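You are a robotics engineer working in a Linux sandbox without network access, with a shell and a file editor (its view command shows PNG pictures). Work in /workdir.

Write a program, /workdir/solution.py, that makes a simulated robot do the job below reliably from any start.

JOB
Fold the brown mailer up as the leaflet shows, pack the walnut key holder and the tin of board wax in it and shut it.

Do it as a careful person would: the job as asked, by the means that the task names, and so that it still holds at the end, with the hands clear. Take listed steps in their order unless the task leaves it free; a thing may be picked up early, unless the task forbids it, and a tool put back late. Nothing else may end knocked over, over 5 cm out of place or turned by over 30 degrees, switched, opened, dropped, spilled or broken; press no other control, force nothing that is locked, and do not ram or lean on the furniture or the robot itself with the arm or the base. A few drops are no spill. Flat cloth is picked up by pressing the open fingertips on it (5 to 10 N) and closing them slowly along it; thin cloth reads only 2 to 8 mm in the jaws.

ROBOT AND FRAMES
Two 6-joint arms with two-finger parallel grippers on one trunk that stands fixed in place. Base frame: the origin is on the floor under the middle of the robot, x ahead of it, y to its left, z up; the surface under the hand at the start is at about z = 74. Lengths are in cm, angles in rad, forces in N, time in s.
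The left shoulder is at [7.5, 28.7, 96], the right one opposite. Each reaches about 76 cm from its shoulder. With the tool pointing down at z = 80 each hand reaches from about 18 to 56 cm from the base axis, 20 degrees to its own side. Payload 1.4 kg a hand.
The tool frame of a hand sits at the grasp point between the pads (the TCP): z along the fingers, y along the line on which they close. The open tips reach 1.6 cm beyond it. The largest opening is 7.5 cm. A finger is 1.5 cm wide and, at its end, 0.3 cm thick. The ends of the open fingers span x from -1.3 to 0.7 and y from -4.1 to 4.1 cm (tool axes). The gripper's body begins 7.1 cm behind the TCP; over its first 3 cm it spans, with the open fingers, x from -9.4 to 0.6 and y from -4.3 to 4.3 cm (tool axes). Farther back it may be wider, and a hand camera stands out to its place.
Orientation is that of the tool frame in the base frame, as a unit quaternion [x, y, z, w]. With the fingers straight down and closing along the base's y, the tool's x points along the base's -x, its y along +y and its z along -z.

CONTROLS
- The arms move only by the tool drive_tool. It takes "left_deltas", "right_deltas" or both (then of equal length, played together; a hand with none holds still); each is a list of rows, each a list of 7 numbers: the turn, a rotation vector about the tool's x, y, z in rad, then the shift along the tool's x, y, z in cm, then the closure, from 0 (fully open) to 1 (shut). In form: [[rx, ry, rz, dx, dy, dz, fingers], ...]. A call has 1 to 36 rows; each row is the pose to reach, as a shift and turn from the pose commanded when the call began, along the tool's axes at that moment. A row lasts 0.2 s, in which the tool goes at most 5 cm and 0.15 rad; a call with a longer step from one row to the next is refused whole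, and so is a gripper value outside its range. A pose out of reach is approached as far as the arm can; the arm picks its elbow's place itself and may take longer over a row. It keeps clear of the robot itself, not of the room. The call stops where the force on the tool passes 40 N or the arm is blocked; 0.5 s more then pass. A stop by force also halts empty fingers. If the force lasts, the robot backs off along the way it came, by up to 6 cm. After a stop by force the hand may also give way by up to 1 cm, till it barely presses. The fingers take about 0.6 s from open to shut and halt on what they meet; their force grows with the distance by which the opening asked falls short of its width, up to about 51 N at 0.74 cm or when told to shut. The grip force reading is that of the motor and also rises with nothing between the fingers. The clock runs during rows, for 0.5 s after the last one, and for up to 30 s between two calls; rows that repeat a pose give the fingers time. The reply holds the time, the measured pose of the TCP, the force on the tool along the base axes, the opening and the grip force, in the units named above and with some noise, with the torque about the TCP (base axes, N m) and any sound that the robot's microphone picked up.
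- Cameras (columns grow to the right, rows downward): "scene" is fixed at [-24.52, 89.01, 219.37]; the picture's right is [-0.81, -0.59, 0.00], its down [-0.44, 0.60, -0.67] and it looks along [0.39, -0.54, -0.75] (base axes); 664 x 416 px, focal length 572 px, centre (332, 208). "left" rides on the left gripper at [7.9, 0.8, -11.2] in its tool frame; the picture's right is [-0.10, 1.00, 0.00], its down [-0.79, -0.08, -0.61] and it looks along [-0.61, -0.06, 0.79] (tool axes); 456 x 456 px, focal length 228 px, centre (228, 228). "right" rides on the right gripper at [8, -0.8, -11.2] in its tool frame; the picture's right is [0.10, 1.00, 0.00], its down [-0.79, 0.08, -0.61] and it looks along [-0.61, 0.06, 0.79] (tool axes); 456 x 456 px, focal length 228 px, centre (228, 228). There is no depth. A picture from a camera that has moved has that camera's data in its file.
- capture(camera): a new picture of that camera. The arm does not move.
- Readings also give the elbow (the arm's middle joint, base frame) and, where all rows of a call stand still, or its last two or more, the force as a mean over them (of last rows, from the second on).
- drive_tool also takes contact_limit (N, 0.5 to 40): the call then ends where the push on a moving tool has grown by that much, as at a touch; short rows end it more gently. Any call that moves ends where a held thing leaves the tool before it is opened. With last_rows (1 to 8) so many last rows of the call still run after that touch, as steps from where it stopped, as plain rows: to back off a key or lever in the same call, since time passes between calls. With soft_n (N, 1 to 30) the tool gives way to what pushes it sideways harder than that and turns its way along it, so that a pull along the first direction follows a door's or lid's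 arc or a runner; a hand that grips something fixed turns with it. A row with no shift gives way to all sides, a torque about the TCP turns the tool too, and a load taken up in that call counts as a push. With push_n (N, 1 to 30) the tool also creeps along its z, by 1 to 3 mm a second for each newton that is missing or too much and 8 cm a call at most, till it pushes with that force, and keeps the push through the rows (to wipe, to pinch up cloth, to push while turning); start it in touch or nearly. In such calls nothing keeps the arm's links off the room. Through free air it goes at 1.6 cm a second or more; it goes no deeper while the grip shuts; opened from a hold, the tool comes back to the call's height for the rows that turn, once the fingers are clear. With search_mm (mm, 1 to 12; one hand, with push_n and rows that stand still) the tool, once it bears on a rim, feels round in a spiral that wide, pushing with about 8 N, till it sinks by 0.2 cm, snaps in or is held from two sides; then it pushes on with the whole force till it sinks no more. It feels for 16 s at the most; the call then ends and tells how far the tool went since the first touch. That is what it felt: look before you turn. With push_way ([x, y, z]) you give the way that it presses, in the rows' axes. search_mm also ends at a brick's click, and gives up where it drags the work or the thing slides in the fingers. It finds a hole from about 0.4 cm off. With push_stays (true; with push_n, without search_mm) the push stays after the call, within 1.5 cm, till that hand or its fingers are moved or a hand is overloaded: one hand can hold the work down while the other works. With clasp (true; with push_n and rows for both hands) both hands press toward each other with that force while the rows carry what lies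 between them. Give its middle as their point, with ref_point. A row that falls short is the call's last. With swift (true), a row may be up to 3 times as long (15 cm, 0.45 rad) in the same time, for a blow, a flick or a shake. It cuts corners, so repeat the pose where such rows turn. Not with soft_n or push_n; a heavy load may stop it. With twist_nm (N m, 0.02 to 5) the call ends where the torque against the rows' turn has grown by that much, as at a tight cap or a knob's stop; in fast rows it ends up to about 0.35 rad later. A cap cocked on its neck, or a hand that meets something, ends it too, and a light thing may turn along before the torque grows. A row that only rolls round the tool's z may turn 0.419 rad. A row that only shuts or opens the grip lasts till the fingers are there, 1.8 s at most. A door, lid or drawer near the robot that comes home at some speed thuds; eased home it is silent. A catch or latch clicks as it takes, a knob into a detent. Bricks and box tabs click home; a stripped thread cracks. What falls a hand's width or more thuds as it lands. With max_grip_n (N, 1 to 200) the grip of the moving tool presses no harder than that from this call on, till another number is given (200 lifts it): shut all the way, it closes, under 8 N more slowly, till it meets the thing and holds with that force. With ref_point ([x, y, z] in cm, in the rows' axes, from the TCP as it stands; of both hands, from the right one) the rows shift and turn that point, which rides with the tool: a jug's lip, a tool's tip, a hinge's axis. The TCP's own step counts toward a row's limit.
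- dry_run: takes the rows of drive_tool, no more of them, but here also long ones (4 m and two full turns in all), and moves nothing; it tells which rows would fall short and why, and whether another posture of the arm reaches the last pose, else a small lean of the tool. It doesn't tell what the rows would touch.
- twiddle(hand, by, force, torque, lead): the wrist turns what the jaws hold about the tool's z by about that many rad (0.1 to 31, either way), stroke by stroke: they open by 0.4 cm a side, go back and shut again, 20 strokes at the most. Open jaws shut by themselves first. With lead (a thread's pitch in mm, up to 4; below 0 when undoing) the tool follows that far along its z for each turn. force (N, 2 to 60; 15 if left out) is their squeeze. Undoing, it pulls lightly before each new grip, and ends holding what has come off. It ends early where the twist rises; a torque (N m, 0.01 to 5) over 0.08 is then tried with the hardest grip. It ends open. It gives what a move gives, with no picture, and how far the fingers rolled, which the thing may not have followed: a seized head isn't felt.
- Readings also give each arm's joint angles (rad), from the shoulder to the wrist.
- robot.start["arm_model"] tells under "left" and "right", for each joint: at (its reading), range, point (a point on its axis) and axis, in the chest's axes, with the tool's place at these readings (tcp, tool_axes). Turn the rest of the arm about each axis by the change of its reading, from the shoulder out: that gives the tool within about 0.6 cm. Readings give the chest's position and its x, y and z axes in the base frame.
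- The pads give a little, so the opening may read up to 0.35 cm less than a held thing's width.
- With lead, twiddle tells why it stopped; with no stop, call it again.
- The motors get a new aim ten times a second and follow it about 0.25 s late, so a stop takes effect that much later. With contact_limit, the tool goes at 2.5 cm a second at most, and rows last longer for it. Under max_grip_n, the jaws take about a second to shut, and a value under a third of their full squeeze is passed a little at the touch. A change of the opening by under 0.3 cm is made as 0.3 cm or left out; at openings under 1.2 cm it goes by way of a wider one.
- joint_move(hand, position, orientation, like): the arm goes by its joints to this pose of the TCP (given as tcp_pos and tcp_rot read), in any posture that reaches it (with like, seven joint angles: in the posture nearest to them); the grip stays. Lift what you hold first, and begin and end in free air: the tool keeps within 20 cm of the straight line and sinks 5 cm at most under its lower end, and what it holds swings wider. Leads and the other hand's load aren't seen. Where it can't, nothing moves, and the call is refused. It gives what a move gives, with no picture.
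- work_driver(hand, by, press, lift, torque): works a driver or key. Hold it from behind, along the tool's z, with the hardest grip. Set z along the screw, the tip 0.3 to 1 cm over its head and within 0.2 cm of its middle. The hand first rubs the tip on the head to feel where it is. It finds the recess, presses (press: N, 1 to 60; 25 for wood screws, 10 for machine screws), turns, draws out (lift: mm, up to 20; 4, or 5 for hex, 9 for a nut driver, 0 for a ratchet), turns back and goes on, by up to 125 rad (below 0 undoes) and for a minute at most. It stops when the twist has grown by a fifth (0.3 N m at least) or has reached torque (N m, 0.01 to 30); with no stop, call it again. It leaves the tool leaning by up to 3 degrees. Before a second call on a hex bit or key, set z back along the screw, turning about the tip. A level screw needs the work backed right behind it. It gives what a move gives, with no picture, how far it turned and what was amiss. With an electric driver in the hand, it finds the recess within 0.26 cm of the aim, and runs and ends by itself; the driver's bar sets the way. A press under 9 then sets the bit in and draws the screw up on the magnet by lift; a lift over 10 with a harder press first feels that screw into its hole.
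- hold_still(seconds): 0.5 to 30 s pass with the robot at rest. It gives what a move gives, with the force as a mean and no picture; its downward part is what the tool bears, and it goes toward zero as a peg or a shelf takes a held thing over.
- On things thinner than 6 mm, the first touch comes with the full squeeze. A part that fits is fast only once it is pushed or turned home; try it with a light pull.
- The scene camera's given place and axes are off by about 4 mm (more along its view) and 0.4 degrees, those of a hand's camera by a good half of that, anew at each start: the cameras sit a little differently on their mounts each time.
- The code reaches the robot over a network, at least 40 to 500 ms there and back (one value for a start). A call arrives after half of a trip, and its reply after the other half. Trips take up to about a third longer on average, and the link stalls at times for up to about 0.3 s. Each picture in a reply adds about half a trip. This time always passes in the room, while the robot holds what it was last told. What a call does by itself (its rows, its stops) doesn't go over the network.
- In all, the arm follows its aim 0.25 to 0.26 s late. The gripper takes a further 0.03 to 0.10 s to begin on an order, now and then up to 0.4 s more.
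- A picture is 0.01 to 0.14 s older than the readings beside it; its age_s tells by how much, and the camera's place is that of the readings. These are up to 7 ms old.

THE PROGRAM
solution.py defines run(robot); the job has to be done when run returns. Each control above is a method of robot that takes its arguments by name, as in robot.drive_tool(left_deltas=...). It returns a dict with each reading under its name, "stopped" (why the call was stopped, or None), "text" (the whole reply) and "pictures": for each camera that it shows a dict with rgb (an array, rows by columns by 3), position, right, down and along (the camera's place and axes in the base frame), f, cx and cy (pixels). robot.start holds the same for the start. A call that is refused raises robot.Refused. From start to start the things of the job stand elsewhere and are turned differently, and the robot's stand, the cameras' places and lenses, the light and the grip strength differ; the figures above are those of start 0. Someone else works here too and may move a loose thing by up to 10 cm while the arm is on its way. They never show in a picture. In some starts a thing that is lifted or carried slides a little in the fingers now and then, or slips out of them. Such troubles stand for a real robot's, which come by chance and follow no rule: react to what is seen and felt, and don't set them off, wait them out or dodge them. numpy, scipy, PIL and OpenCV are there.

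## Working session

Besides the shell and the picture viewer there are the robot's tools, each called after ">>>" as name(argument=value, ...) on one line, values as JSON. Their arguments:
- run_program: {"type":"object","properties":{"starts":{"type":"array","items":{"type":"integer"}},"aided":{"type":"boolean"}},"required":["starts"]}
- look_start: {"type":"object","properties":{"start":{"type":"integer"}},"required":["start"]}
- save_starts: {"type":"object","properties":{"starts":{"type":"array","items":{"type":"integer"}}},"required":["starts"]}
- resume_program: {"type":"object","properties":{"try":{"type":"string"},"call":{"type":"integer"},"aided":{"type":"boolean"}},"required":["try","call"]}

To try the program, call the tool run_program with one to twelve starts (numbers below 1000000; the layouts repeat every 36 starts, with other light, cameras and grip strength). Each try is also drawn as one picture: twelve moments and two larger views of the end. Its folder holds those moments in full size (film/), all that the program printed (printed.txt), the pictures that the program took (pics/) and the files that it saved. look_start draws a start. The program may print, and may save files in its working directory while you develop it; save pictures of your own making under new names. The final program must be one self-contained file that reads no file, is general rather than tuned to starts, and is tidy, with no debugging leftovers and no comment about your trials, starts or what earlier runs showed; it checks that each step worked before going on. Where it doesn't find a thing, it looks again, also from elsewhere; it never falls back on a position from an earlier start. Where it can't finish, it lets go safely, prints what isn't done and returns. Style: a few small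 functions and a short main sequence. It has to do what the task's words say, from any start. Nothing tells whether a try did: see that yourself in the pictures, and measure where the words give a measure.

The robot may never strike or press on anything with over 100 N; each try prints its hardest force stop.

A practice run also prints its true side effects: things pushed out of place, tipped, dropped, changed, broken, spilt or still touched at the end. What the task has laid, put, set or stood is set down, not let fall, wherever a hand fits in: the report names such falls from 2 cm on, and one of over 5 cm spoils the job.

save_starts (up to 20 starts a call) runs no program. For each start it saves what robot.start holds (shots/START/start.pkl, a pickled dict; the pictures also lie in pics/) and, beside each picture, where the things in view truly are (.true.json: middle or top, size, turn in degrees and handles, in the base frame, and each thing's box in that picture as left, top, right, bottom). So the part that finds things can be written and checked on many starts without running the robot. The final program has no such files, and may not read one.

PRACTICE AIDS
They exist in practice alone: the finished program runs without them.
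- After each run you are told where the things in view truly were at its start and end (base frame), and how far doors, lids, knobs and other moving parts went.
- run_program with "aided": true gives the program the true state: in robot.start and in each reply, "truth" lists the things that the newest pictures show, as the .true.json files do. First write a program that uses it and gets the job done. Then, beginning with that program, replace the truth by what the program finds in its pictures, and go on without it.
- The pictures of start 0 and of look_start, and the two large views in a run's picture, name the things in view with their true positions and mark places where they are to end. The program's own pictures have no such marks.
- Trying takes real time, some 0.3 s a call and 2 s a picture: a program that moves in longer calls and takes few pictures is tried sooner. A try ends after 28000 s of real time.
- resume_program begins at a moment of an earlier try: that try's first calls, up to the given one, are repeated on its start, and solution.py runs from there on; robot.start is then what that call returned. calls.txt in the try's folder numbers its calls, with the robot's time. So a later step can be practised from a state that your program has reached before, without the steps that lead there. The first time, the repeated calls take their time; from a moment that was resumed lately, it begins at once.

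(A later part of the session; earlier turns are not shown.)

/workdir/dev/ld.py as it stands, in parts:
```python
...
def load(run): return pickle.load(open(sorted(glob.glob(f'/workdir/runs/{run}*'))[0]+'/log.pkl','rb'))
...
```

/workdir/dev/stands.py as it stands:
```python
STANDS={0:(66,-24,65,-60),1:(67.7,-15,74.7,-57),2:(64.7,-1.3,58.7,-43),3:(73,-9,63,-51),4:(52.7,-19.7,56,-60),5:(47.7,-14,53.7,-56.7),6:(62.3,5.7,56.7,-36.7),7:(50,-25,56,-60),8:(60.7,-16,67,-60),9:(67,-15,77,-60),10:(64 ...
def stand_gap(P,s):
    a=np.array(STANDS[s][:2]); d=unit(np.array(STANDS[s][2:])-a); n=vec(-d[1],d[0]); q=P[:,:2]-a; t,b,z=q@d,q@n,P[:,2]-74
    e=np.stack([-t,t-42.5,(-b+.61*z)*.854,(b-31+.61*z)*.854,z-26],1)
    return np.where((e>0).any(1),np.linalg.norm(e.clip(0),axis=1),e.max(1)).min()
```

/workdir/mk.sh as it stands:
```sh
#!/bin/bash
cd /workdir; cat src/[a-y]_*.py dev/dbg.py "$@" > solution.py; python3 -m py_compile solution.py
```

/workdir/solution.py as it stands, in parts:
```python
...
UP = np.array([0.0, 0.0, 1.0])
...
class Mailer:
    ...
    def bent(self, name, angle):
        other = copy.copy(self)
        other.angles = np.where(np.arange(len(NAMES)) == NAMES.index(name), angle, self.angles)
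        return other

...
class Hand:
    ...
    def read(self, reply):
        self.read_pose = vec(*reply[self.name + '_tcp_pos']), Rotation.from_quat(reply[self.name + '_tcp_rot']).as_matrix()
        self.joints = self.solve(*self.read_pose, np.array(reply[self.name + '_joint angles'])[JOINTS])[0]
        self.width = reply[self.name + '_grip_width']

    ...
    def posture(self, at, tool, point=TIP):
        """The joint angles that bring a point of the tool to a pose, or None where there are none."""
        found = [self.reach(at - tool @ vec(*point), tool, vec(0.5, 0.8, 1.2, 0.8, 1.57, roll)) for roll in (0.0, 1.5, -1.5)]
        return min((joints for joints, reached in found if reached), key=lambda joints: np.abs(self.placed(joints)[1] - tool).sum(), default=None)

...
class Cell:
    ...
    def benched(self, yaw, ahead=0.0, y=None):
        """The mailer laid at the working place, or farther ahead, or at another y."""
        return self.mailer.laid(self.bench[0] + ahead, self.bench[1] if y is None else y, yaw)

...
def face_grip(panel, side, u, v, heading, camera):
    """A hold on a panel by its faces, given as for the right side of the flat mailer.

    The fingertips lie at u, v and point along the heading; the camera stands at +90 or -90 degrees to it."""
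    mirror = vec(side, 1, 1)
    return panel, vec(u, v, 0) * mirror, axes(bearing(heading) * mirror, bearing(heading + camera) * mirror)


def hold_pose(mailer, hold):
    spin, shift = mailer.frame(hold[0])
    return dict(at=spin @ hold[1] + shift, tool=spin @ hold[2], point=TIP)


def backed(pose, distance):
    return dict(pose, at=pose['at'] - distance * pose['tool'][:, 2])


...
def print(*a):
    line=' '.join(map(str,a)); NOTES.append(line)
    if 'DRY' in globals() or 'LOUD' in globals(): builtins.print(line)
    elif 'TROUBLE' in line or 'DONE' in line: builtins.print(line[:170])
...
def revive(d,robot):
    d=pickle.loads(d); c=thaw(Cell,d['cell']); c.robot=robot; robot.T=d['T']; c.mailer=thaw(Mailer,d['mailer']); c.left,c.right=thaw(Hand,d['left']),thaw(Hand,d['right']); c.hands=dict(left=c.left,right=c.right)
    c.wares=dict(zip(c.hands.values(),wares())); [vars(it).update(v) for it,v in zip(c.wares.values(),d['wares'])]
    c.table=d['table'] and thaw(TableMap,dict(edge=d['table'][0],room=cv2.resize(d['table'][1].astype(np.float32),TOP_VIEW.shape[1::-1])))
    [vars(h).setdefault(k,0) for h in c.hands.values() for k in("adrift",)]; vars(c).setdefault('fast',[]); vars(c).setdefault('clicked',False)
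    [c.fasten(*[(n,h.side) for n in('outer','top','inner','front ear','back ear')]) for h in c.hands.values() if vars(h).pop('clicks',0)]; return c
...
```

```bash
cd /workdir && cat src/e_cell.py src/b_model.py; cat exp/g4.py dev/d.sh dev/all.sh
```

```text
STATE = {'mailer': slice(0, 22), 'left': slice(22, 40), 'right': slice(40, 58), 'scene': slice(58, 64)}
ARM_DOUBT = [0.012, 0.012, 0.012, 0.025, 0.025, 0.06] + [0.25] * 3 + [0.003] * 3 + [0.7, 0.4, 0.2, 0.002, 0.006, 0.002]
PICTURE_DOUBT = vec(0.06, 0.06, 0.06, 0.003, 0.003, 0.003)


class Cell:
    """The robot, and what its pictures have told of the mailer and of its own errors."""

    def __init__(self, robot):
        self.robot = robot
        self.hands = {name: Hand(robot.start, name) for name in ('left', 'right')}
        self.left, self.right = self.hands.values()
        self.scene_errors, self.mailer, self.table = np.zeros(6), Mailer(0, 0, 0), None
        self.wares = dict(zip(self.hands.values(), wares()))
        self.bench = vec(42, 8)  # where the mailer is worked on
        self.clicked = False
        self.fast = []  # the creases that the locked side walls hold square
        self.keeps = 0.68  # the share of a hard bend that the creases keep
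        self.doubt = np.diag(np.r_[np.full(22, 1e-4), ARM_DOUBT, ARM_DOUBT, [0.5] * 3, [0.007] * 3] ** 2)

    def other(self, hand):
        return self.left if hand is self.right else self.right

    def benched(self, yaw, ahead=0.0, y=None):
        """The mailer laid at the working place, or farther ahead, or at another y."""
        return self.mailer.laid(self.bench[0] + ahead, self.bench[1] if y is None else y, yaw)

    def move(self, steps, speed=3.0, **options):
        """Take each hand of the dict through its steps, all at the same time."""
        plans = {hand: hand.plan(way, speed) for hand, way in steps.items()}
        plans = {hand: rows + rows[-1:] * 2 for hand, rows in plans.items()}
        while plans:
            count = min(max(map(len, plans.values())), 36)
            deltas = {hand.name + '_deltas': hand.deltas((rows + rows[-1:] * count)[:count]) for hand, rows in plans.items()}
            reply = self.robot.drive_tool(**deltas, **options)
            for hand in self.hands.values():
                hand.read(reply)
            self.clicked |= 'click' in str(reply.get('heard'))
            let_slip = re.search(r'row (\d+) \((\w+) hand\): the held thing left', reply['stopped'] or '')
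            fell_short = re.search(r'\w+ hand out of reach.*?row (\d+).*', reply['text'])
            if let_slip and not self.hands[let_slip[2]].hold:
                plans = {hand: hand.resumed(plans.get(hand, [])[int(let_slip[1]):]) for hand in self.hands.values()}
            elif reply['stopped']:
                for hand in self.hands.values():
                    hand.halted(hand.joints)
                raise Stuck(reply['stopped'])
            elif fell_short:
                for hand, rows in plans.items():
                    hand.halted(rows[:int(fell_short[1])][-1][0])
                raise Stuck(fell_short[0])
            else:
                plans = {hand: rows[count:] for hand, rows in plans.items() if rows[count:]}

    def anchor(self, hand):
        """Send a free hand's aim anew, in absolute terms."""
        place, tool = hand.sent
        reply = self.robot.joint_move(hand=hand.name, position=place.tolist(), orientation=Rotation.from_matrix(tool).as_quat().tolist(),
                                      like=np.insert(hand.sent_joints, 2, 0).tolist())
        hand.read(reply)
        hand.adrift = False

    def settle(self, hand, rounds=2, near=0.08):
        """Make up for what friction and weight leave between a free hand and its aim."""
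        for _ in range(rounds):
            miss = hand.aim - hand.actual(hand.joints)
            if np.linalg.norm(hand.jacobian(hand.aim, hand.point)[:3] @ miss) < near:
                break
            hand.trim = hand.trim + miss
            self.move({hand: [{}]})

    def unsure(self, place=0.0, yaw=0.0, lift=0.0, creases={}, hung={}):
        """Admit that the mailer may have moved, its creases have bent, or its floor has swung about them (cm, degrees)."""
        spread = np.zeros(len(self.doubt))
        spread[:6] = place, place, lift, lift / 8, lift / 8, np.radians(yaw)
        for name, degrees in creases.items():
            spread[5 + NAMES.index(name)] = np.radians(degrees)
        self.doubt += np.diag(spread ** 2)
        for name, degrees in hung.items():
            (point, axis), way = self.mailer.hinge(name), np.zeros(len(self.doubt))
            way[:6], way[5 + NAMES.index(name)] = np.r_[np.cross(axis, point - self.mailer.place), -axis], 1
            self.doubt += np.outer(way, way) * np.radians(degrees) ** 2

    def fasten(self, *creases):
        for name in creases:
            self.mailer, index = self.mailer.bent(name, 90), 5 + NAMES.index(name)
            self.doubt[index] = self.doubt[:, index] = 1e-8 * (np.arange(len(self.doubt)) == index)
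        self.fast += creases

    def picture(self, camera):
        """A new view, with a function that gives its camera's true pose by what is known of the errors."""
        view = View(self.robot.capture(camera=camera)['pictures'][camera])
        eye, facing = view.eye, view.axes
        if camera == 'scene':
            view.locate = lambda: (eye + self.scene_errors[:3], rot(self.scene_errors[3:]) @ facing, np.eye(6))
        else:
            hand = self.hands[camera]
            tool = facing @ hand.mount[1].T
            joints = hand.solve(eye - tool @ hand.mount[0], tool, hand.joints)[0]
            view.locate = lambda: hand.camera(joints)
        view.camera, (view.eye, view.axes, _) = camera, view.locate()
        return view

    def correct(self, step):
        self.mailer.shift(step[STATE['mailer']])
        self.scene_errors += step[STATE['scene']]
        for name, hand in self.hands.items():
            hand.errors = hand.errors + step[STATE[name]]

    def fit(self, views, rounds=(30, 20, 12, 8, 5, 3, 2, 2)):
        """Correct the mailer and the cameras, within their doubts, till its outline lies on the views' edges."""
        size = len(self.doubt)
        doubt = np.diag(np.r_[np.zeros(size), np.tile(PICTURE_DOUBT ** 2, len(views))])
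        doubt[:size, :size] = self.doubt
        prior, moved = np.linalg.inv(doubt), np.zeros(len(doubt))
        for limit in rounds:
            slopes, offsets = [np.zeros((0, len(doubt)))], [[]]
            for view, own in zip(views, np.arange(size, len(doubt)).reshape(-1, 6)):
                eye, facing, by_errors = view.locate()
                view.eye, view.axes = eye + moved[own[:3]], rot(moved[own[3:]]) @ facing
                points, pixels, normals, panels, behind = self.mailer.edges(view)
                if len(points):
                    rows = np.zeros((len(points), len(doubt)))
                    rows[:, STATE['mailer']], rows[:, own] = self.mailer.slopes(view, points, normals, panels)
                    rows[:, STATE[view.camera]] = rows[:, own] @ by_errors
                    spread = np.clip(1.5 * np.sqrt(np.sum(rows @ doubt * rows, 1)), 2, limit)
                    offset, found = best_offsets(edge_scores(view, pixels, normals, behind, 2 * limit), spread)
                    slopes.append(rows[found])
                    offsets.append(offset[found])
            slopes, offsets, step = np.vstack(slopes), np.concatenate(offsets), np.zeros(len(doubt))
            for scale in np.geomspace(limit, max(limit / 6, 0.6), 6):
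                weighted = slopes.T * (0.15 / scale ** 2 / (1 + ((offsets - slopes @ step) / scale) ** 2) ** 2)
                step = np.linalg.solve(weighted @ slopes + prior, weighted @ offsets - prior @ moved)
            self.correct(step)
            moved += step
        self.doubt = np.linalg.inv(weighted @ slopes + prior)[:size, :size]
        return np.sum(np.abs(offsets - slopes @ step) < 1.2)

    def find_fingertips(self, view):
        """Learn how a hand's camera sits on its mount from where it shows the open fingertips."""
        hand = self.hands[view.camera]
        for side in (1, -1):
            sight = vec(0.52, side * (hand.width / 2 + 0.23), 1.57) - hand.mount[0] - hand.errors[6:9]
            facing = rot(hand.errors[9:12]) @ hand.mount[1]
            x, y, depth = sight @ facing
            guess = view.centre + view.focal * vec(x, y) / depth
            seen = fingertip_pixel(view, guess)
            grad, slope = view.focal / depth * vec((1, 0, -x / depth), (0, 1, -y / depth)) @ facing.T, np.zeros((2, len(self.doubt)))
            slope[:, STATE[hand.name]][:, 6:12] = np.hstack([-grad, grad @ skew(sight)])
            sureness = np.linalg.inv(slope @ self.doubt @ slope.T + 0.6 * np.eye(2))
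            if seen is not None and (seen - guess) @ sureness @ (seen - guess) < 12:
                gain = self.doubt @ slope.T @ sureness
                self.correct(gain @ (seen - guess))
                self.doubt -= gain @ slope @ self.doubt

    def scan(self, views, span, expected, creases, hung):
        """Set each very doubtful crease to the angle that the views bear out best; the largest change."""
        before = self.mailer.angles
        for change, doubts in ((Mailer.hung, hung), (Mailer.bent, creases)):
            for name in [name for name in doubts if doubts[name] > 6]:
                angles = np.r_[self.mailer[name], expected[name] + np.arange(-2.5 * doubts[name], 2.5 * doubts[name] + 1, 3)]
                guesses = [change(self.mailer, name, angle) for angle in angles]
                self.mailer = guesses[np.argmax([sum(guess.support(view, span) for view in views) for guess in guesses] - 1.5 * ((angles - expected[name]) / doubts[name]) ** 2)]
        return np.abs(self.mailer.angles - before).max()

    def match(self, views, place, yaw, lift, creases, hung):
        """Fit the mailer to the views; how well it then agrees with them."""
        expected, doubt = self.mailer.moved(), self.doubt
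        creases = {name: degrees for name, degrees in creases.items() if name not in self.fast}
        for again in range(3):
            if self.scan(views, 2 if again else 5, expected, creases, hung) < 4 and again:
                break
            self.doubt = doubt.copy()
            self.unsure(place, yaw, lift, *({name: min(degrees, 6) for name, degrees in doubts.items()} for doubts in (creases, hung)))
            self.fit(views)
        agreed, denied = self.verdict = sum(map(self.mailer.agreement, views))
        return agreed / (agreed + denied + 8)

    def belief(self):
        return self.mailer.moved(), self.doubt.copy(), self.scene_errors.copy(), self.left.errors, self.right.errors

    def believe(self, belief):
        self.mailer, self.doubt, self.scene_errors, self.left.errors, self.right.errors = copy.deepcopy(belief)

    def best_match(self, views, guesses, *doubts):
        """Fit the mailer from one guess after the other, till it agrees well with the views."""
        expected, tried = self.belief(), []
        for guess in guesses:
            self.believe(expected)
            self.mailer = guess(self.mailer)
            tried.append((self.match(views, *doubts), self.belief()))
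            if tried[-1][0] > 0.72:
                return
        share, best = max(tried, key=lambda one: one[0])
        self.believe(best if share > 0.5 else expected)
        if share <= 0.5:
            raise Stuck('the mailer is not to be seen where it should be')

    def search(self, views):
        """Find the mailer anywhere on the table, however it is turned."""
        guesses = [lambda mailer, some=some: mailer.laid(42, 6, 0).sought(some, 26, 180, 2).sought(some, 2, 6, 1) for some in [views] + [[view] for view in views]]
        self.best_match(views, guesses, 2.5, 5, 0.05, {}, {})

    def look(self, place=0.5, yaw=1.5, lift=0.05, creases={}, hung={}):
        """Find the mailer in new pictures: near where it should be, else farther off, with the scene camera too."""
        views, expected = [self.picture(camera) for camera in self.hands], self.belief()
        if self.match(views, place, yaw, lift, creases, hung) <= 0.72:
            views.append(self.picture('scene'))
            self.believe(expected)
            guesses = [lambda mailer, far=far: mailer.sought(views, *far, 1) for far in ((0, 0), (4, 18), (12, 45))]
            self.best_match(views, guesses, 1, 3, max(lift, 0.3), {**dict.fromkeys(NAMES[1:], 3), **creases}, hung)
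        if np.linalg.norm(self.mailer.place - expected[0].place) > 2.5 + 2 * place and not any(hand.hold for hand in self.hands.values()):
            raise Stuck('the mailer has moved')
        return views
# The mailer, laid flat: u to the right, v toward the lid, from the middle of its floor.
def both_sides(half):
    return half + [(-u, v) for u, v in half[::-1]]


def flat_panels():
    """name: (parent, a point of the crease, the way from the crease into the panel, outline)"""
    notch = [(np.sin(a), -12.2 + np.cos(a)) for a in np.radians([15, 45, 70, 90])]
    panels = {
        'floor': (None, None, None, both_sides([(9.82, -5.9), (9.82, 5.9)])),
        'front': ('floor', (0, -5.9), (0, -1), both_sides(notch + [(9.48, -12.2), (9.48, -5.9)])),
        'back': ('floor', (0, 5.9), (0, 1), both_sides([(9.48, 5.9), (9.48, 12.19)])),
        'lid': ('back', (0, 12.19), (0, 1), both_sides([(8.68, 12.19), (8.68, 23.64)])),
        'tuck': ('lid', (0, 23.64), (0, 1), both_sides([(8.33, 23.64), (8.33, 27.4), (7.65, 28.7), (6.3, 29.25)])),
    }
    ear = [(9.48, 6.25), (14.6, 6.25), (15.0, 6.65), (15.0, 10.45), (12.5, 11.77), (9.48, 12.0)]
    tabs = [(22.9, -4), (23.15, -4), (23.15, -2), (22.9, -2), (22.9, 2), (23.15, 2), (23.15, 4), (22.9, 4)]
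    sided = {
        'front ear': ('front', 9.48, [(u, -v) for u, v in ear]),
        'back ear': ('back', 9.48, ear),
        'outer': ('floor', 9.82, [(9.82, -6.03), (16.13, -6.03), (16.13, 6.03), (9.82, 6.03)]),
        'top': ('outer', 16.13, [(16.13, -5.6), (16.8, -5.6), (16.8, 5.6), (16.13, 5.6)]),
        'inner': ('top', 16.8, [(16.8, -5.6), (22.9, -5.35)] + tabs + [(22.9, 5.35), (16.8, 5.6)]),
        'wing': ('lid', 8.68, [(8.68, 12.35), (10.6, 13.1), (12.6, 14.85), (14.15, 17.2), (14.15, 20.95), (8.68, 22.95)]),
    }
    for side in (1, -1):
        for name, (parent, crease, outline) in sided.items():
            parent = parent if parent in panels else (parent, side)
            panels[name, side] = (parent, (side * crease, 0), (side, 0), [(side * u, v) for u, v in outline])
    return panels


PANELS = flat_panels()
NAMES = list(PANELS)
SLOTS = [[(s * u, c + v) for u, v in ((8.97, -1.2), (8.97, 1.2), (9.33, 1.2), (9.33, -1.2))] for s in (1, -1) for c in (3, -3)]
GRID, GRID_CORNER = 20, vec(-25, -14)


def panel_map():
    grid = np.full((45 * GRID, 50 * GRID), -1, np.int32)
    for index, outline in [(i, p[3]) for i, p in enumerate(PANELS.values())] + [(-1, s) for s in SLOTS]:
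        cv2.fillPoly(grid, [np.int32((outline - GRID_CORNER) * GRID * 16)], index, shift=4)
    return grid


PANEL_MAP = panel_map()


def panel_at(flat):
    cell = np.clip(np.round((flat[..., :2] - GRID_CORNER) * GRID), 0, vec(*PANEL_MAP.shape[::-1]) - 1).astype(int)
    return PANEL_MAP[cell[..., 1], cell[..., 0]]


def edge_samples(step=0.4):
    """Points along all panels' outlines: panel, flat place, outward normal, and whether on a crease."""
    rows = []
    for index, outline in [(i, p[3]) for i, p in enumerate(PANELS.values())] + [(0, s) for s in SLOTS]:
        for a, b in zip(np.array(outline), np.roll(outline, -1, 0)):
            count = int(np.linalg.norm(b - a) / step)
            for k in range(count):
                point, normal = a + (b - a) * (k + 0.5) / count, unit(b - a)[::-1] * (1, -1)
                if panel_at(point + 0.1 * normal) == index:
                    normal = -normal
                beyond = panel_at(point + 0.1 * normal)
                if beyond < index:
                    rows.append((index, *point, 0, *normal, 0, beyond >= 0))
    rows = np.array(rows)
    return rows[:, 0].astype(int), rows[:, 1:4], rows[:, 4:7], rows[:, 7] > 0


EDGE_PANEL, EDGE_POINT, EDGE_NORMAL, EDGE_CREASE = edge_samples()


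def panel_poses(angles):
    """Each panel's turn and shift from flat, in the floor's frame, at these crease angles (degrees)."""
    turns, shifts = [np.eye(3)], [np.zeros(3)]
    for (parent, point, way, _), angle in list(zip(PANELS.values(), angles))[1:]:
        i, point, bend = NAMES.index(parent), vec(*point, 0), turn(np.cross(vec(*way, 0), UP), angle)
        turns.append(turns[i] @ bend)
        shifts.append(shifts[i] + turns[i] @ (point - bend @ point))
    return np.array(turns), np.array(shifts)


def first_hit(poses, eye, rays):
    """The panel that each ray meets first (-1: none), and how many ray lengths away."""
    turns, shifts = poses
    origin = np.einsum('pji,pj->pi', turns, eye - shifts)[:, None]
    way = np.einsum('pji,nj->pni', turns, rays)
    reach = -origin[..., 2] / np.where(np.abs(way[..., 2]) < 1e-9, 1e-9, way[..., 2])
    hit = (panel_at(origin + way * reach[..., None]) == np.arange(len(turns))[:, None]) & (reach > 0)
    reach = np.where(hit, reach, np.inf)
    return np.where(hit.any(0), reach.argmin(0), -1), reach.min(0)


LOUD=True
def see(c,tag,h,cams=None):
    c.picture('scene'); T=c.robot.T; t=T['brown mailer'] if 'brown mailer' in T else None; g=lambda n:T[tname(n)]['now']; m=c.mailer.laid()
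    print(f"[{c.robot.n}] {tag} lid {g('lid')} tuck {g('tuck')} pt",(m.axes.T@(h.pose()[0]-m.place)).round(1),'aim',(m.axes.T@(h.aimed()[0]-m.place)).round(1),'F',(m.axes.T@h.force()).round(0),T[tname('back')]['centre'])
Cell.see=see
_sl=shut_lid; N=[0]
def shut_lid(c,h):
    N[0]+=1
    if N[0]>1: raise Enough
    _sl(c,h)
#!/bin/bash
cd /workdir; python3 dev/dry.py ${1:-9} | grep -v '^   !! . card[^,]*$' | cut -c1-200 | sed 's/\(== [a-z_]*\).*/\1/' | tr '\n' '~' | sed 's/~==/ ==/g' | tr '~' '\n'
#!/bin/bash
cd /workdir; for b in "$@"; do echo $b; done | xargs -P2 -I{} sh -c 'python3 dev/dry.py {} > /tmp/d_{}.txt 2>&1'
for b in "$@"; do echo "$b $(grep '^edge' /tmp/d_$b.txt) $(grep -o '== park_.' /tmp/d_$b.txt | cut -c9 | tr -d '\n') | $(grep '!!' /tmp/d_$b.txt | python3 -c "
import sys,re
W={}
for l in sys.stdin:
    st='/'.join(re.findall(r' (\w+):\d+',l)[:2])
    for k,v in re.findall(r'(arms|. body|. stand|. table) (-?[\d.]+)',l): W[st+':'+k]=min(W.get(st+':'+k,9),float(v))
print(', '.join(f'{k} {v}' for k,v in W.items() if v<(.7 if 'stand' in k[-6:] else -.35)))")"; grep 'TROUBLE\|Error' /tmp/d_$b.txt | head -1 | cut -c1-190; done
```

```bash
cd /workdir && cat dev/dry.py | cut -c1-220; cat dev/rs.py | cut -c1-200; ls runs | tail -20
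```

```text
# kinematic dry run of solution.py: python3 dev/dry.py START
import sys,pickle,json,glob,os,traceback,numpy as np
from scipy.spatial.transform import Rotation
s=sys.argv[1]; G={}
exec(compile(open('/workdir/solution.py').read(),'solution.py','exec'),G); exec(open('/workdir/dev/hull.py').read(),G)
st=pickle.load(open(f'/workdir/shots/{s}/start.pkl','rb'))
st['truth']=[t for f in glob.glob(f'/workdir/shots/{s}/pics/*.true.json') for t in json.load(open(f))['things']]
coll=G['coll']; C=G['Cell']; TIP=G['TIP']; clock=[0,0]; seen=set()
def move(c,steps,speed=3.0,**k):
    plans={}
    for h,way in steps.items():
        A=[]; cmd=h.command; h.command=lambda q,p,A=A,cmd=cmd:(A.append((q,h.gap,cmd(q,p))),A[-1][2])[1]
        try: rows=h.plan(way,speed)
        finally: del h.command
        h.deltas(rows); plans[h]=A
    st=[f for f in traceback.extract_stack() if f.filename=='solution.py' and f.name not in('run','<dictcomp>','work','attempt')]
    W={}; n=max(map(len,plans.values())); clock[0]+=.9+.2*n; pts=G['cloud'](c.mailer) if c.mailer else None
    def keep(k,v,t=''):
        if v<W.get(k,(99,))[0]: W[k]=(v,t)
    for i in range(n):
        Q={h:(plans[h][min(i,len(plans[h])-1)] if h in plans else (h.aim,h.gap,getattr(h,'cq',h.aim))) for h in c.hands.values()}
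        S={h:coll.spheres(h,*Q[h][:2]) for h in Q}; SC={h:coll.spheres(h,Q[h][2],Q[h][1]) for h in Q}; keep('arms',min(coll.arm_gap(*S.values()),coll.arm_gap(*SC.values()))-1)
        for h in Q:
            at,R=h.placed(Q[h][0]); at=at+R@TIP; N=h.name[0]
            if h in plans and i%2==0: keep(N+' stand',stand_gap(hand_pts(at,R,Q[h][1],S[h]),int(s)%36))
            if h in plans: keep(N+' body',min(coll.body_gap(S[h]),coll.body_gap(SC[h]))-1); keep(N+' table',G['table_gap'](h,at,R,Q[h][1])-1); keep(N+' joint',G['margin'](h,Q[h][0])*10); keep(N+' cjoint',G['margin'](h,Q[
            if pts is not None and not any(f.name=='carry' for f in st):
                g,t=G['card_gap'](c.mailer,h,at,R,max(Q[h][1],.3),pts=pts)
                if h in plans and not(t.startswith('tip') and g>-.7): keep(N+' card',g,t)
    bad={k:v for k,v in W.items() if v[0]<.7}
    key=tuple(f.lineno for f in st)
    if bad and key not in seen: seen.add(key); print('   !!',', '.join(f'{k} {v:.1f} {t}' for k,(v,t) in bad.items()),' '.join(f'{f.name}:{f.lineno}' for f in st))
    for h in plans:
        c.clicked|=any(f.name=='seat_side' for f in st); h.cq=plans[h][-1][2]; h.joints=h.aim-(h.true_joints(h.aim)-h.aim); h.sent_joints=h.joints; h.width=(.7 if st[-1].name=='fold_wing' else c.wares[h].width if h.gap==
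class Fake: Refused=type('R',(Exception,),{}); start=st
exec(open('/workdir/dev/stands.py').read()); unit,vec=G['unit'],G['vec']
def hand_pts(at,R,gap,S):
    V=np.array([(x,s*(t+gap/2),z) for x,t,z in G['_F'][0]+G['_F'][1] for s in(1,-1)]+G['_B'][0]+G['_B'][1]+[(8.7+a,b,-12.2+d) for a in(-2.2,2.2) for b in(-3,3) for d in(-2.2,2.2)])
    W=S[0][-5:]; r=S[1][-5:,None]; return np.vstack([(V-TIP)@R.T+at,W+r*(1,0,0),W+r*(0,-1,0),W+r*(.7,-.7,0)])
T={t['name']:t for t in st['truth']}
def look(c,*a,**k):
    clock[1]+=2; f=sys._getframe(1)
    if f.f_code.co_name=='shut_lid': c.mailer=c.mailer.bent('lid',90)
    if f.f_code.co_name=='push_over': c.mailer=c.mailer.bent(f.f_locals['panel'],f.f_locals['sprung'])
    return []
def search(c,views):
    c.mailer=G['true_mailer'](T)
    for it in c.wares.values(): t=[t for n,t in T.items() if it.name in n][0]; it.place=vec(*t['centre'][:2],74); it.yaw=t['yaw']
def tm(s,views,blank):
    P=G['TOP_VIEW']; a,b,c,d=STANDS[int(sys.argv[1])%36]; v=G['View'](st['pictures']['scene']); bare=v.sample(v.tan,v.project(P)[0])<.2; s.edge=min((17,22,27,32),key=lambda e:abs(e-P[0,np.argmax(bare.mean(0)>.2),0]))
    s.room=np.min([np.linalg.norm(P[...,:2]-p,axis=2) for p in np.linspace((a,b),(c,d),30)],0)
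class V: camera='left'; locate=lambda s:(0,0,0)
C.look=look; C.search=search; C.move=move; C.fit=lambda *a,**k:100; C.find_fingertips=lambda *a:0; C.picture=lambda *a:clock.__setitem__(1,clock[1]+1) or V()
def note(c,tag,h=None): m=c.mailer; tag.startswith('==') and print(tag,m.place.round(1),round(m.yaw))
C.note=note; G['TableMap'].__init__=tm; G['Item'].spotted=lambda s,v:True; G['Log'].save=lambda s:0; G['DRY']=True; _t=C.told; C.told=lambda c,w,i=None:i or _t(c,w)
G['run'](Fake()); print('dry time %.0f s, %d pictures'%tuple(clock))
# append a checkpoint to solution.py: rs.py RUN NAME
import sys,glob,pickle,zlib,base64
d=sorted(glob.glob(f'/workdir/runs/{sys.argv[1]}*'))[0]; n,s=pickle.load(open(d+'/ck.pkl','rb'))[sys.argv[2]]
open('/workdir/solution.py','a').write(f'\nRESUME={base64.b85encode(zlib.compress(pickle.dumps((sys.argv[2],n,s))))!r}\n'); print('resume',d.split('/')[-1],'call',n)
091_start6
092_start6
093_start6
094_start10
094_start13
094_start2
094_start26
094_start27
094_start33
095_start10
096_start2
097_start2
098_start10
099_start10
100_start10
101_start10
102_start10
103_start10
104_start33
105_start33
```

```bash
cd /workdir && ./mk.sh exp/g1.py && cat > /tmp/t1.py <<'E'
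import pickle,numpy as np
G={}; exec(compile(open('/workdir/solution.py').read(),'s','exec'),G); globals().update(G)
for run in ('094_start13','094_start27'):
    ck=pickle.load(open(f'/workdir/runs/{run}/ck.pkl','rb')); print(list(ck)[-8:])
    class R: pass
    c=revive(ck['pack_r'][1],R()); print(c.bench,c.mailer['lid'],c.mailer['back'])
    for hand in (c.left,c.right):
      for lid in (-16,-10,0):
        for ahead in (0,-1.5):
            m=c.benched(-90+20*hand.side,ahead,y=2).bent('lid',lid); out=[]
            for hd,u,v in ((-130,4.5,21.8),(-140,4.5,21.8),(-150,4.5,21.8)):
                pose=hold_pose(m,face_grip('lid',hand.side,u,v,hd,90))
                out.append(''.join('x' if hand.posture(backed(pose,b)['at']+up*UP,pose['tool']) is None else 'o' for b,up in((0,0),(5,0),(6,0),(6,1.5),(6,3))))
            print(hand.name,lid,ahead,out)
E
python3 /tmp/t1.py; grep -h "TROUBLE" runs/094_start13/notes.txt runs/094_start27/notes.txt | cut -c1-200
```

```text
[37] TROUBLE the mailer has moved ['fold_front:1105', 'slide_blank:1018', '_loglook:1751', 'look:820']
[362] TROUBLE the left hand does not reach [50.9  7.3 97.6] ['fold_wing:1473', 'take:899', 'fork:892', 'swing:859']
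[365] TROUBLE the left hand does not reach [51.   7.5 97.3] ['fold_wing:1473', 'take:899', 'fork:892', 'swing:859']
[368] TROUBLE the left hand does not reach [50.8  7.6 97.3] ['fold_wing:1473', 'take:899', 'fork:892', 'swing:859']
[371] TROUBLE the left hand does not reach [50.9  7.6 97.3] ['fold_wing:1473', 'take:899', 'fork:892', 'swing:859']
[374] TROUBLE fold wing fails ['work:1685']
[373] TROUBLE the left hand does not reach [50.9  7.6 97.3] ['fold_wing:1473', 'take:899', 'fork:892', 'swing:859']
```

```bash
cd /workdir && sed -i "s/^G={}; exec/G={'__name__':'x'}; exec/" /tmp/t1.py && python3 /tmp/t1.py 2>&1 | tail -30; python3 -c "print(1)"
```

```text
1
```

```bash
cd /workdir && sed -i "s/globals().update(G)/globals().update(G); print=builtins.print/" /tmp/t1.py && python3 /tmp/t1.py 2>&1 | tail -30
```

```text
['fold_side_l', 'fold_side_r', 'pack_l', 'pack_r', 'fold_wing_r', 'fold_wing_r+', 'fold_wing_r++', 'fold_wing_r+++']
[40.  8.] -9.86247939627299 89.38486115000231
left -16 0 ['oxxxx', 'oxxxx', 'ooxxx']
left -16 -1.5 ['oxxxx', 'ooxxx', 'oooox']
left -10 0 ['oooox', 'ooooo', 'ooooo']
left -10 -1.5 ['ooooo', 'ooooo', 'ooooo']
left 0 0 ['ooooo', 'ooooo', 'ooooo']
left 0 -1.5 ['ooooo', 'ooooo', 'ooooo']
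right -16 0 ['oxxxx', 'oxxxx', 'oooxx']
right -16 -1.5 ['oxxxx', 'ooxxx', 'ooooo']
right -10 0 ['oooxx', 'ooooo', 'ooooo']
right -10 -1.5 ['ooooo', 'ooooo', 'ooooo']
right 0 0 ['ooooo', 'ooooo', 'ooooo']
right 0 -1.5 ['ooooo', 'ooooo', 'ooooo']
['fold_side_r', 'pack_l', 'pack_r', 'fold_wing_r', 'fold_wing_r+', 'fold_wing_l', 'fold_tuck_l', 'shut_lid_l']
[40.  8.] -11.181393221724129 89.40865030058147
left -16 0 ['oxxxx', 'ooxxx', 'oooox']
left -16 -1.5 ['ooxxx', 'oooox', 'ooooo']
left -10 0 ['ooooo', 'ooooo', 'ooooo']
left -10 -1.5 ['ooooo', 'ooooo', 'ooooo']
left 0 0 ['ooooo', 'ooooo', 'ooooo']
left 0 -1.5 ['ooooo', 'ooooo', 'ooooo']
right -16 0 ['oxxxx', 'oxxxx', 'oooxx']
right -16 -1.5 ['oxxxx', 'ooxxx', 'ooooo']
right -10 0 ['oooxx', 'ooooo', 'ooooo']
right -10 -1.5 ['ooooo', 'ooooo', 'ooooo']
right 0 0 ['ooooo', 'ooooo', 'ooooo']
right 0 -1.5 ['ooooo', 'ooooo', 'ooooo']
```

```bash
cd /workdir && cut -c1-230 runs/105_start33/notes.txt; ls runs/105_start33/pics | head -50 | tr '\n' ' '; cat dev/pv.py | head -20 | cut -c1-200
```

```text
[430] lowered: [39.4  8.6  0.1] -102 t0 true [39.4  8.1  0.1] -103 t0 q[280   0] lid=43/43 tuck=64/65 Rw=88/96 Lw=92/95 | tip [ 1.5 -1.8 13.8] F [ 1. -0. -2.] w 7.5
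[434] bend lid 46.8 tuck 72.5 pt [ 1.1 -5.3 12.3] aim [ 1.1 -5.2 12.1] F [ 1.  1. -4.] [45.1, 6.8, 77.3]
[436] bend lid 47.5 tuck 105.3 pt [ 1.  -4.  11.1] aim [ 1.1 -4.  10.7] F [ 2.  5. -6.] [45.1, 6.8, 77.3]
[438] bent: [39.7  8.8  0.2] -102 t1 true [39.5  8.1  0.1] -103 t0 q[122   7] lid=49/48 tuck=103/105 Rw=88/96 Lw=92/95 | tip [ 1.4 -2.3 11.8] F [ 2.  5. -6.] w 4.01
[440] bend lid 46.2 tuck 118.6 pt [ 1.2 -3.5 10.9] aim [ 1.2 -4.3 10. ] F [ 2.  5. -5.] [45.2, 6.8, 77.3]
[442] bent: [39.4  8.9  0.1] -102 t1 true [39.5  8.1  0.1] -103 t0 q[114   6] lid=46/46 tuck=119/119 Rw=88/96 Lw=92/95 | tip [ 1.5 -1.4 11.9] F [ 2.  5. -5.] w 4.05
[444] bend lid 40.0 tuck 135.4 pt [ 1.5 -2.   9.4] aim [ 1.1 -5.   6.7] F [ 3.  7. -8.] [45.1, 6.8, 77.3]
[448] held: [38.7  9.2  0.1] -104 t1 true [38.4  8.5  0.1] -104 t0 q[283  32] lid=84/65 tuck=103/108 Rw=88/96 Lw=92/95 | tip [ 2.  -3.4  8.6] F [ 1. -1. -3.] w 4.49
[457] == shut_lid_l: [38.4  8.8  0.1] -103 t0 true [38.3  8.3  0.1] -104 t0 q[373   0] lid=72/73 tuck=103/103 Rw=88/96 Lw=92/95
[464] == press_lid_l: [38.5  8.8  0.1] -103 t0 true [38.3  8.3  0.1] -104 t0 q[393   0] tuck=103/88 Rw=88/96 Lw=92/95
DONE
479_right.json 479_right.png 481_left.json 481_left.png 482_right.json 482_right.png 486_scene.json 486_scene.png 488_scene.json 488_scene.png 489_left.json 489_left.png 490_right.json 490_right.png 492_scene.json 492_scene.png 493_left.json 493_left.png 494_right.json 494_right.png 496_scene.json 496_scene.png 499_left.json 499_left.png 500_right.json 500_right.png 505_left.json 505_left.png 506_right.json 506_right.png 508_left.json 508_left.png 509_right.json 509_right.png 515_left.json 515_left.png 516_right.json 516_right.png # raw pictures by call number: pv.py RUN n n n ... [s=scale] [c=cols]
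exec(open('/workdir/dev/ld.py').read())
P={r['n']:(k['camera'],r) for n,k,r in load(sys.argv[1])[1:] if n=='capture'}; o=dict(s=1,c=3); ims=[]; ns=[]
for a in sys.argv[2:]:
    if '=' in a: o[a[0]]=float(a[2:])
    elif '-' in a: lo,hi=map(int,a.split('-')); ns+=[n for n in range(lo,hi+1) if n in P]
    else: ns.append(int(a))
for n in ns:
    cam,r=P[n]; im=(255*(r['pictures'][cam]['rgb'][:,:,::-1]/255.)**.8).astype(np.uint8)
    if cam=='scene': im=im[:,104:560]
    im=cv2.resize(im,None,fx=o['s'],fy=o['s'],interpolation=cv2.INTER_AREA); cv2.putText(im,f'{n} {cam}',(3,14),0,.5,(0,255,255),1); ims.append(im)
sheet(ims,int(o['c']))
```

```bash
cd /workdir && cat src/c_wares.py; grep -h "TROUBLE" runs/09[04]*/notes.txt runs/077*/notes.txt | cut -c1-170 | grep -v "reach\|fails"
```

```text
CELL_SIZE = 0.2
TOP_VIEW = np.stack(np.meshgrid(np.arange(12, 80, CELL_SIZE), np.arange(-70, 80, CELL_SIZE), TABLE), -1)[:, :, 0]


class TableMap:
    """The table's near edge, and how far each place is from the other edges and from what stands on the table."""

    def __init__(self, views, blank):
        tan = np.array([view.sample(view.tan, view.project(TOP_VIEW)[0]) for view in views])
        top = (np.sum(tan < 0.2, 0) > 0.15 * np.sum(~np.isnan(tan), 0)) | (panel_at((TOP_VIEW - blank.place) @ blank.axes) >= 0)
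        self.edge = TOP_VIEW[0, np.argmax(top.mean(0) > 0.45), 0]
        top = cv2.morphologyEx(np.uint8(top | (TOP_VIEW[..., 0] < self.edge + 2)), cv2.MORPH_CLOSE, np.ones((41, 41)))
        self.room = cv2.distanceTransform(top, cv2.DIST_L2, 5) * CELL_SIZE

    def room_at(self, x, y):
        return self.room[tuple(np.int32((vec(x, y) - TOP_VIEW[0, 0, :2]) / CELL_SIZE)[::-1])]

    def nearest_free(self, wish, room):
        """The place nearest to the wish that has this much room around it."""
        cost = np.linalg.norm(TOP_VIEW[..., :2] - wish, axis=2) + 5 * (room - np.minimum(self.room, TOP_VIEW[..., 0] - self.edge)).clip(0)
        return TOP_VIEW[np.unravel_index(cost.argmin(), cost.shape)]


class Item:
    """A thing to be packed, and where it was seen.

    The hand takes it across its width at one of the leans, of which the first suits the packing.
    It is known by a patch of this size, at this level over the table, that passes the test for its colour."""

    def __init__(self, name, width, leans, size, level, coloured):
        self.name, self.width, self.leans, self.size, self.level, self.coloured = name, width, leans, vec(*size), level, coloured
        self.round, self.place, self.origin, self.yaw, self.packed = size[0] == size[1], None, None, 0.0, False

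    def __str__(self):
        return self.name

    def spotted(self, view):
        """Take the item's place from the view, if that shows all of it. Where it was last seen, glare may hide its colour."""
        red, green, blue = np.moveaxis(np.log(view.rgb + 4), 2, 0)
        table, pixels = red - blue <= np.percentile(red - blue, 20), view.project(TOP_VIEW + self.level * UP)[0]
        warm, pink, light = (view.sample(part - np.median(part[table]), pixels) for part in (red - blue, red + blue - 2 * green, green))
        own, glare = self.coloured(warm, pink), (np.abs(warm - 0.3) < 0.16) & (light > 0)
        return self.outlined(own) or self.place is not None and self.outlined(own | glare & (np.linalg.norm(TOP_VIEW - self.place, axis=2) < self.size[0] / 2 + 3))

    def outlined(self, mask):
        mask = cv2.morphologyEx(cv2.morphologyEx(np.uint8(mask), cv2.MORPH_CLOSE, np.ones((7, 7))), cv2.MORPH_OPEN, np.ones((5, 5)))
        for outline in sorted(cv2.findContours(mask, cv2.RETR_EXTERNAL, cv2.CHAIN_APPROX_NONE)[0], key=cv2.contourArea, reverse=True):
            middle, sides, yaw = cv2.minAreaRect(TOP_VIEW[outline[:, 0, 1], outline[:, 0, 0], :2].astype(np.float32))
            excess = np.sort(sides)[::-1] - self.size
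            if np.all((excess > -0.7) & (excess < 2.3)) and cv2.contourArea(outline) * CELL_SIZE ** 2 > 0.65 * np.prod(sides):
                self.place, self.yaw = vec(*middle, TABLE), yaw + 90 * (sides[0] < sides[1])
                return True
        return False


def wares():
    """The key holder by its red-brown wood, and the tin by its green label."""
    return (Item('key holder', 4.2, (10, 22, 34, -8, -22), (12, 4.2), 0.9, lambda warm, pink: (warm > 0.35) & (pink > 0.03)),
            Item('tin', 5.4, (22, 0, -15), (4.7, 4.7), 1.8, lambda warm, pink: (warm < 0.55) & (pink < -0.2)))
[313] TROUBLE the key holder is not in the left hand ['pack:1460', 'convey:1418']
[328] TROUBLE the key holder is not in the left hand ['pack:1457', 'pick:1407', 'convey:1418']
[85] TROUBLE stopped in row 13 (left hand): the force on the tool passed its limit at 40 N (the readings are from after the stop); the commanded pose is now the me ['fold
[48] TROUBLE stopped in row 4 (left hand): the force on the tool passed its limit at 40 N (the readings are from after the stop); the commanded pose is now the mea ['fold
[261] TROUBLE the side wall has sprung back ['fold_side:1352', 'squeeze_side:1314']
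[294] TROUBLE the mailer is not to be seen where it should be ['fold_side:1352', 'squeeze_side:1310', '_loglook:1751', 'look:818', 'best_match:804']
[339] TROUBLE the side wall has sprung back ['fold_side:1352', 'squeeze_side:1314']
[372] TROUBLE the mailer is not to be seen where it should be ['fold_side:1352', 'squeeze_side:1310', '_loglook:1751', 'look:818', 'best_match:804']
[37] TROUBLE the mailer has moved ['fold_front:1105', 'slide_blank:1018', '_loglook:1751', 'look:820']
[229] TROUBLE the side wall has sprung back ['fold_side:1352', 'squeeze_side:1314']
[260] TROUBLE the mailer is not to be seen where it should be ['fold_side:1352', 'squeeze_side:1310', '_loglook:1751', 'look:818', 'best_match:804']
[311] TROUBLE the side wall has sprung back ['fold_side:1352', 'squeeze_side:1314']
[342] TROUBLE the side wall has sprung back ['fold_side:1352', 'squeeze_side:1314']
[447] TROUBLE stopped in row 10 (left hand): the arm was blocked; the commanded pose is now the measured one ['shut_lid:1574', 'move:654']
[492] TROUBLE stopped in row 9 (left hand): the arm was blocked; the commanded pose is now the measured one ['shut_lid:1574', 'move:654']
[507] TROUBLE the right hand missed the front ['shut_lid:1560', 'bring:1207', 'hold_front:1194', 'take:900', 'shut:878']
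[521] TROUBLE the right hand missed the front ['shut_lid:1560', 'bring:1207', 'hold_front:1194', 'take:900', 'shut:878']
[293] TROUBLE the side wall has sprung back ['fold_side:1323', 'roll_side:1287']
[330] TROUBLE the side wall has sprung back ['fold_side:1323', 'roll_side:1287']
[365] TROUBLE the mailer is not to be seen where it should be ['fold_side:1323', 'roll_side:1284', '_loglook:1710', 'look:818', 'best_match:804']
[228] TROUBLE stopped in row 24 (left hand): the force on the tool passed its limit at 43 N (the readings are from after the stop); the commanded pose is now the me ['fol
[281] TROUBLE stopped in row 18 (right hand): the arm was blocked; the commanded pose is now the measured one ['fold_side:1324', 'seat_side:1295', 'move:654']
```

```bash
cd /workdir && grep -l "not in the left hand" runs/*/notes.txt; ls runs/090_start1 runs/090_start21; for r in $(grep -l "not in the left hand" runs/09*/notes.txt); do grep -n -B6 -A12 "not in the left hand" $r | cut -c1-170 | head -40; done
```

```text
runs/090_start1/notes.txt
runs/090_start1:
calls.txt
ck.pkl
film
film.png
fits.pkl
log.pkl
looks.pkl
notes.txt
pics
printed.txt
solution.py

runs/090_start21:
calls.txt
ck.pkl
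film
film.png
fits.pkl
log.pkl
looks.pkl
notes.txt
pics
printed.txt
solution.py
37-[282] tilted: [40.6  8.3  1.8] -90 t10 true [40.8  8.4  1.8] -89 t9 q[168  24] Rfe=78/78 Rbe=88/74
38-[286] raised: [40.6  8.1  0.2] -90 t1 true [40.8  8.3  0.2] -89 t1 q[155  20] Rfe=78/78 Rbe=88/74 Ro=16/16 | tip [20.4 -1.3  3.5] F [-1.  0. -1.] w 0.0
39-   SOUND 291 heard: click, click
40-[295] squeezed: [40.8  8.2  0.1] -90 t0 true [41.   8.4  0.1] -89 t0 q[188  20] Rt=90/82 Ri=90/98 | tip [10.2 -5.8  8.3] F [ 0. -1.  4.] w 3.95
41-[304] == fold_side_r: [40.7  8.3  0.1] -89 t1 true [41.   8.4  0.1] -89 t0 q[406   9] 
42-   seen key holder [38.8 47.9] 0 [([38.7, 48.0, 74.9], 180.0)]
43:[313] TROUBLE the key holder is not in the left hand ['pack:1460', 'convey:1418']
44-[319] == pack_l: [40.7  8.3  0.1] -90 t1 true [41.   8.4  0.1] -89 t0 q[409   9] 
45-   seen key holder [38.2 44.5] 178 [([38.2, 44.7, 74.9], 178.0)]
46:[328] TROUBLE the key holder is not in the left hand ['pack:1457', 'pick:1407', 'convey:1418']
47-[334] == pack_l: [40.6  8.2  0.1] -90 t1 true [41.   8.4  0.1] -89 t0 q[411   5] 
48-   seen key holder [37.  36.8] 3 [([37.0, 37.1, 74.9], -178.0)]
49-   seen key holder [37.1 36.8] 2 [([37.0, 37.1, 74.9], -178.0)]
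50-[358] == pack_l: [40.9  8.2  0.1] -90 t0 true [41.2  8.4  0.1] -89 t0 q[378  21] 
51-   seen tin [ 34.8 -34.1] 90 [([35.1, -33.8, 74.9], -151.0)]
52-[379] == pack_r: [40.9  8.2  0.1] -90 t0 true [41.2  8.4  0.1] -89 t0 q[391  21] 
53-[404] clamped: [40.   2.7  0.3] -108 t1 true [40.3  3.   0.2] -108 t0 q[289  16]  | tip [-4.4  6.  15.3] F [ 1.  1. -6.] w 0.21
54-[414] == fold_wing_r: [39.7  2.9  0.1] -109 t1 true [40.1  3.1  0.1] -108 t0 q[405  10] Rw=101/102
55-[439] clamped: [39.3  2.1  0.2] -69 t1 true [39.7  2.3  0.2] -69 t0 q[251   3] Rw=101/102 | tip [ 4.5  6.  16. ] F [-1.  1. -6.] w 0.23
56-[448] == fold_wing_l: [39.   1.8  0.1] -69 t1 true [39.4  2.   0.1] -69 t0 q[411   1] Rw=98/102 Lw=102/102
57-[479] == fold_tuck_l: [40.4  8.5  0.1] -103 t1 true [40.7  8.7  0.1] -103 t0 q[376  17] tuck=51/50 Rw=93/102 Lw=101/102
58-[482] lowered: [40.4  8.6  0.1] -103 t0 true [40.7  8.7  0.1] -103 t0 q[237   8] lid=49/49 tuck=60/60 Rw=93/102 Lw=104/102 | tip [-1.  -1.6 13. ] F [ 1.  0. -2.] w 7.5
```

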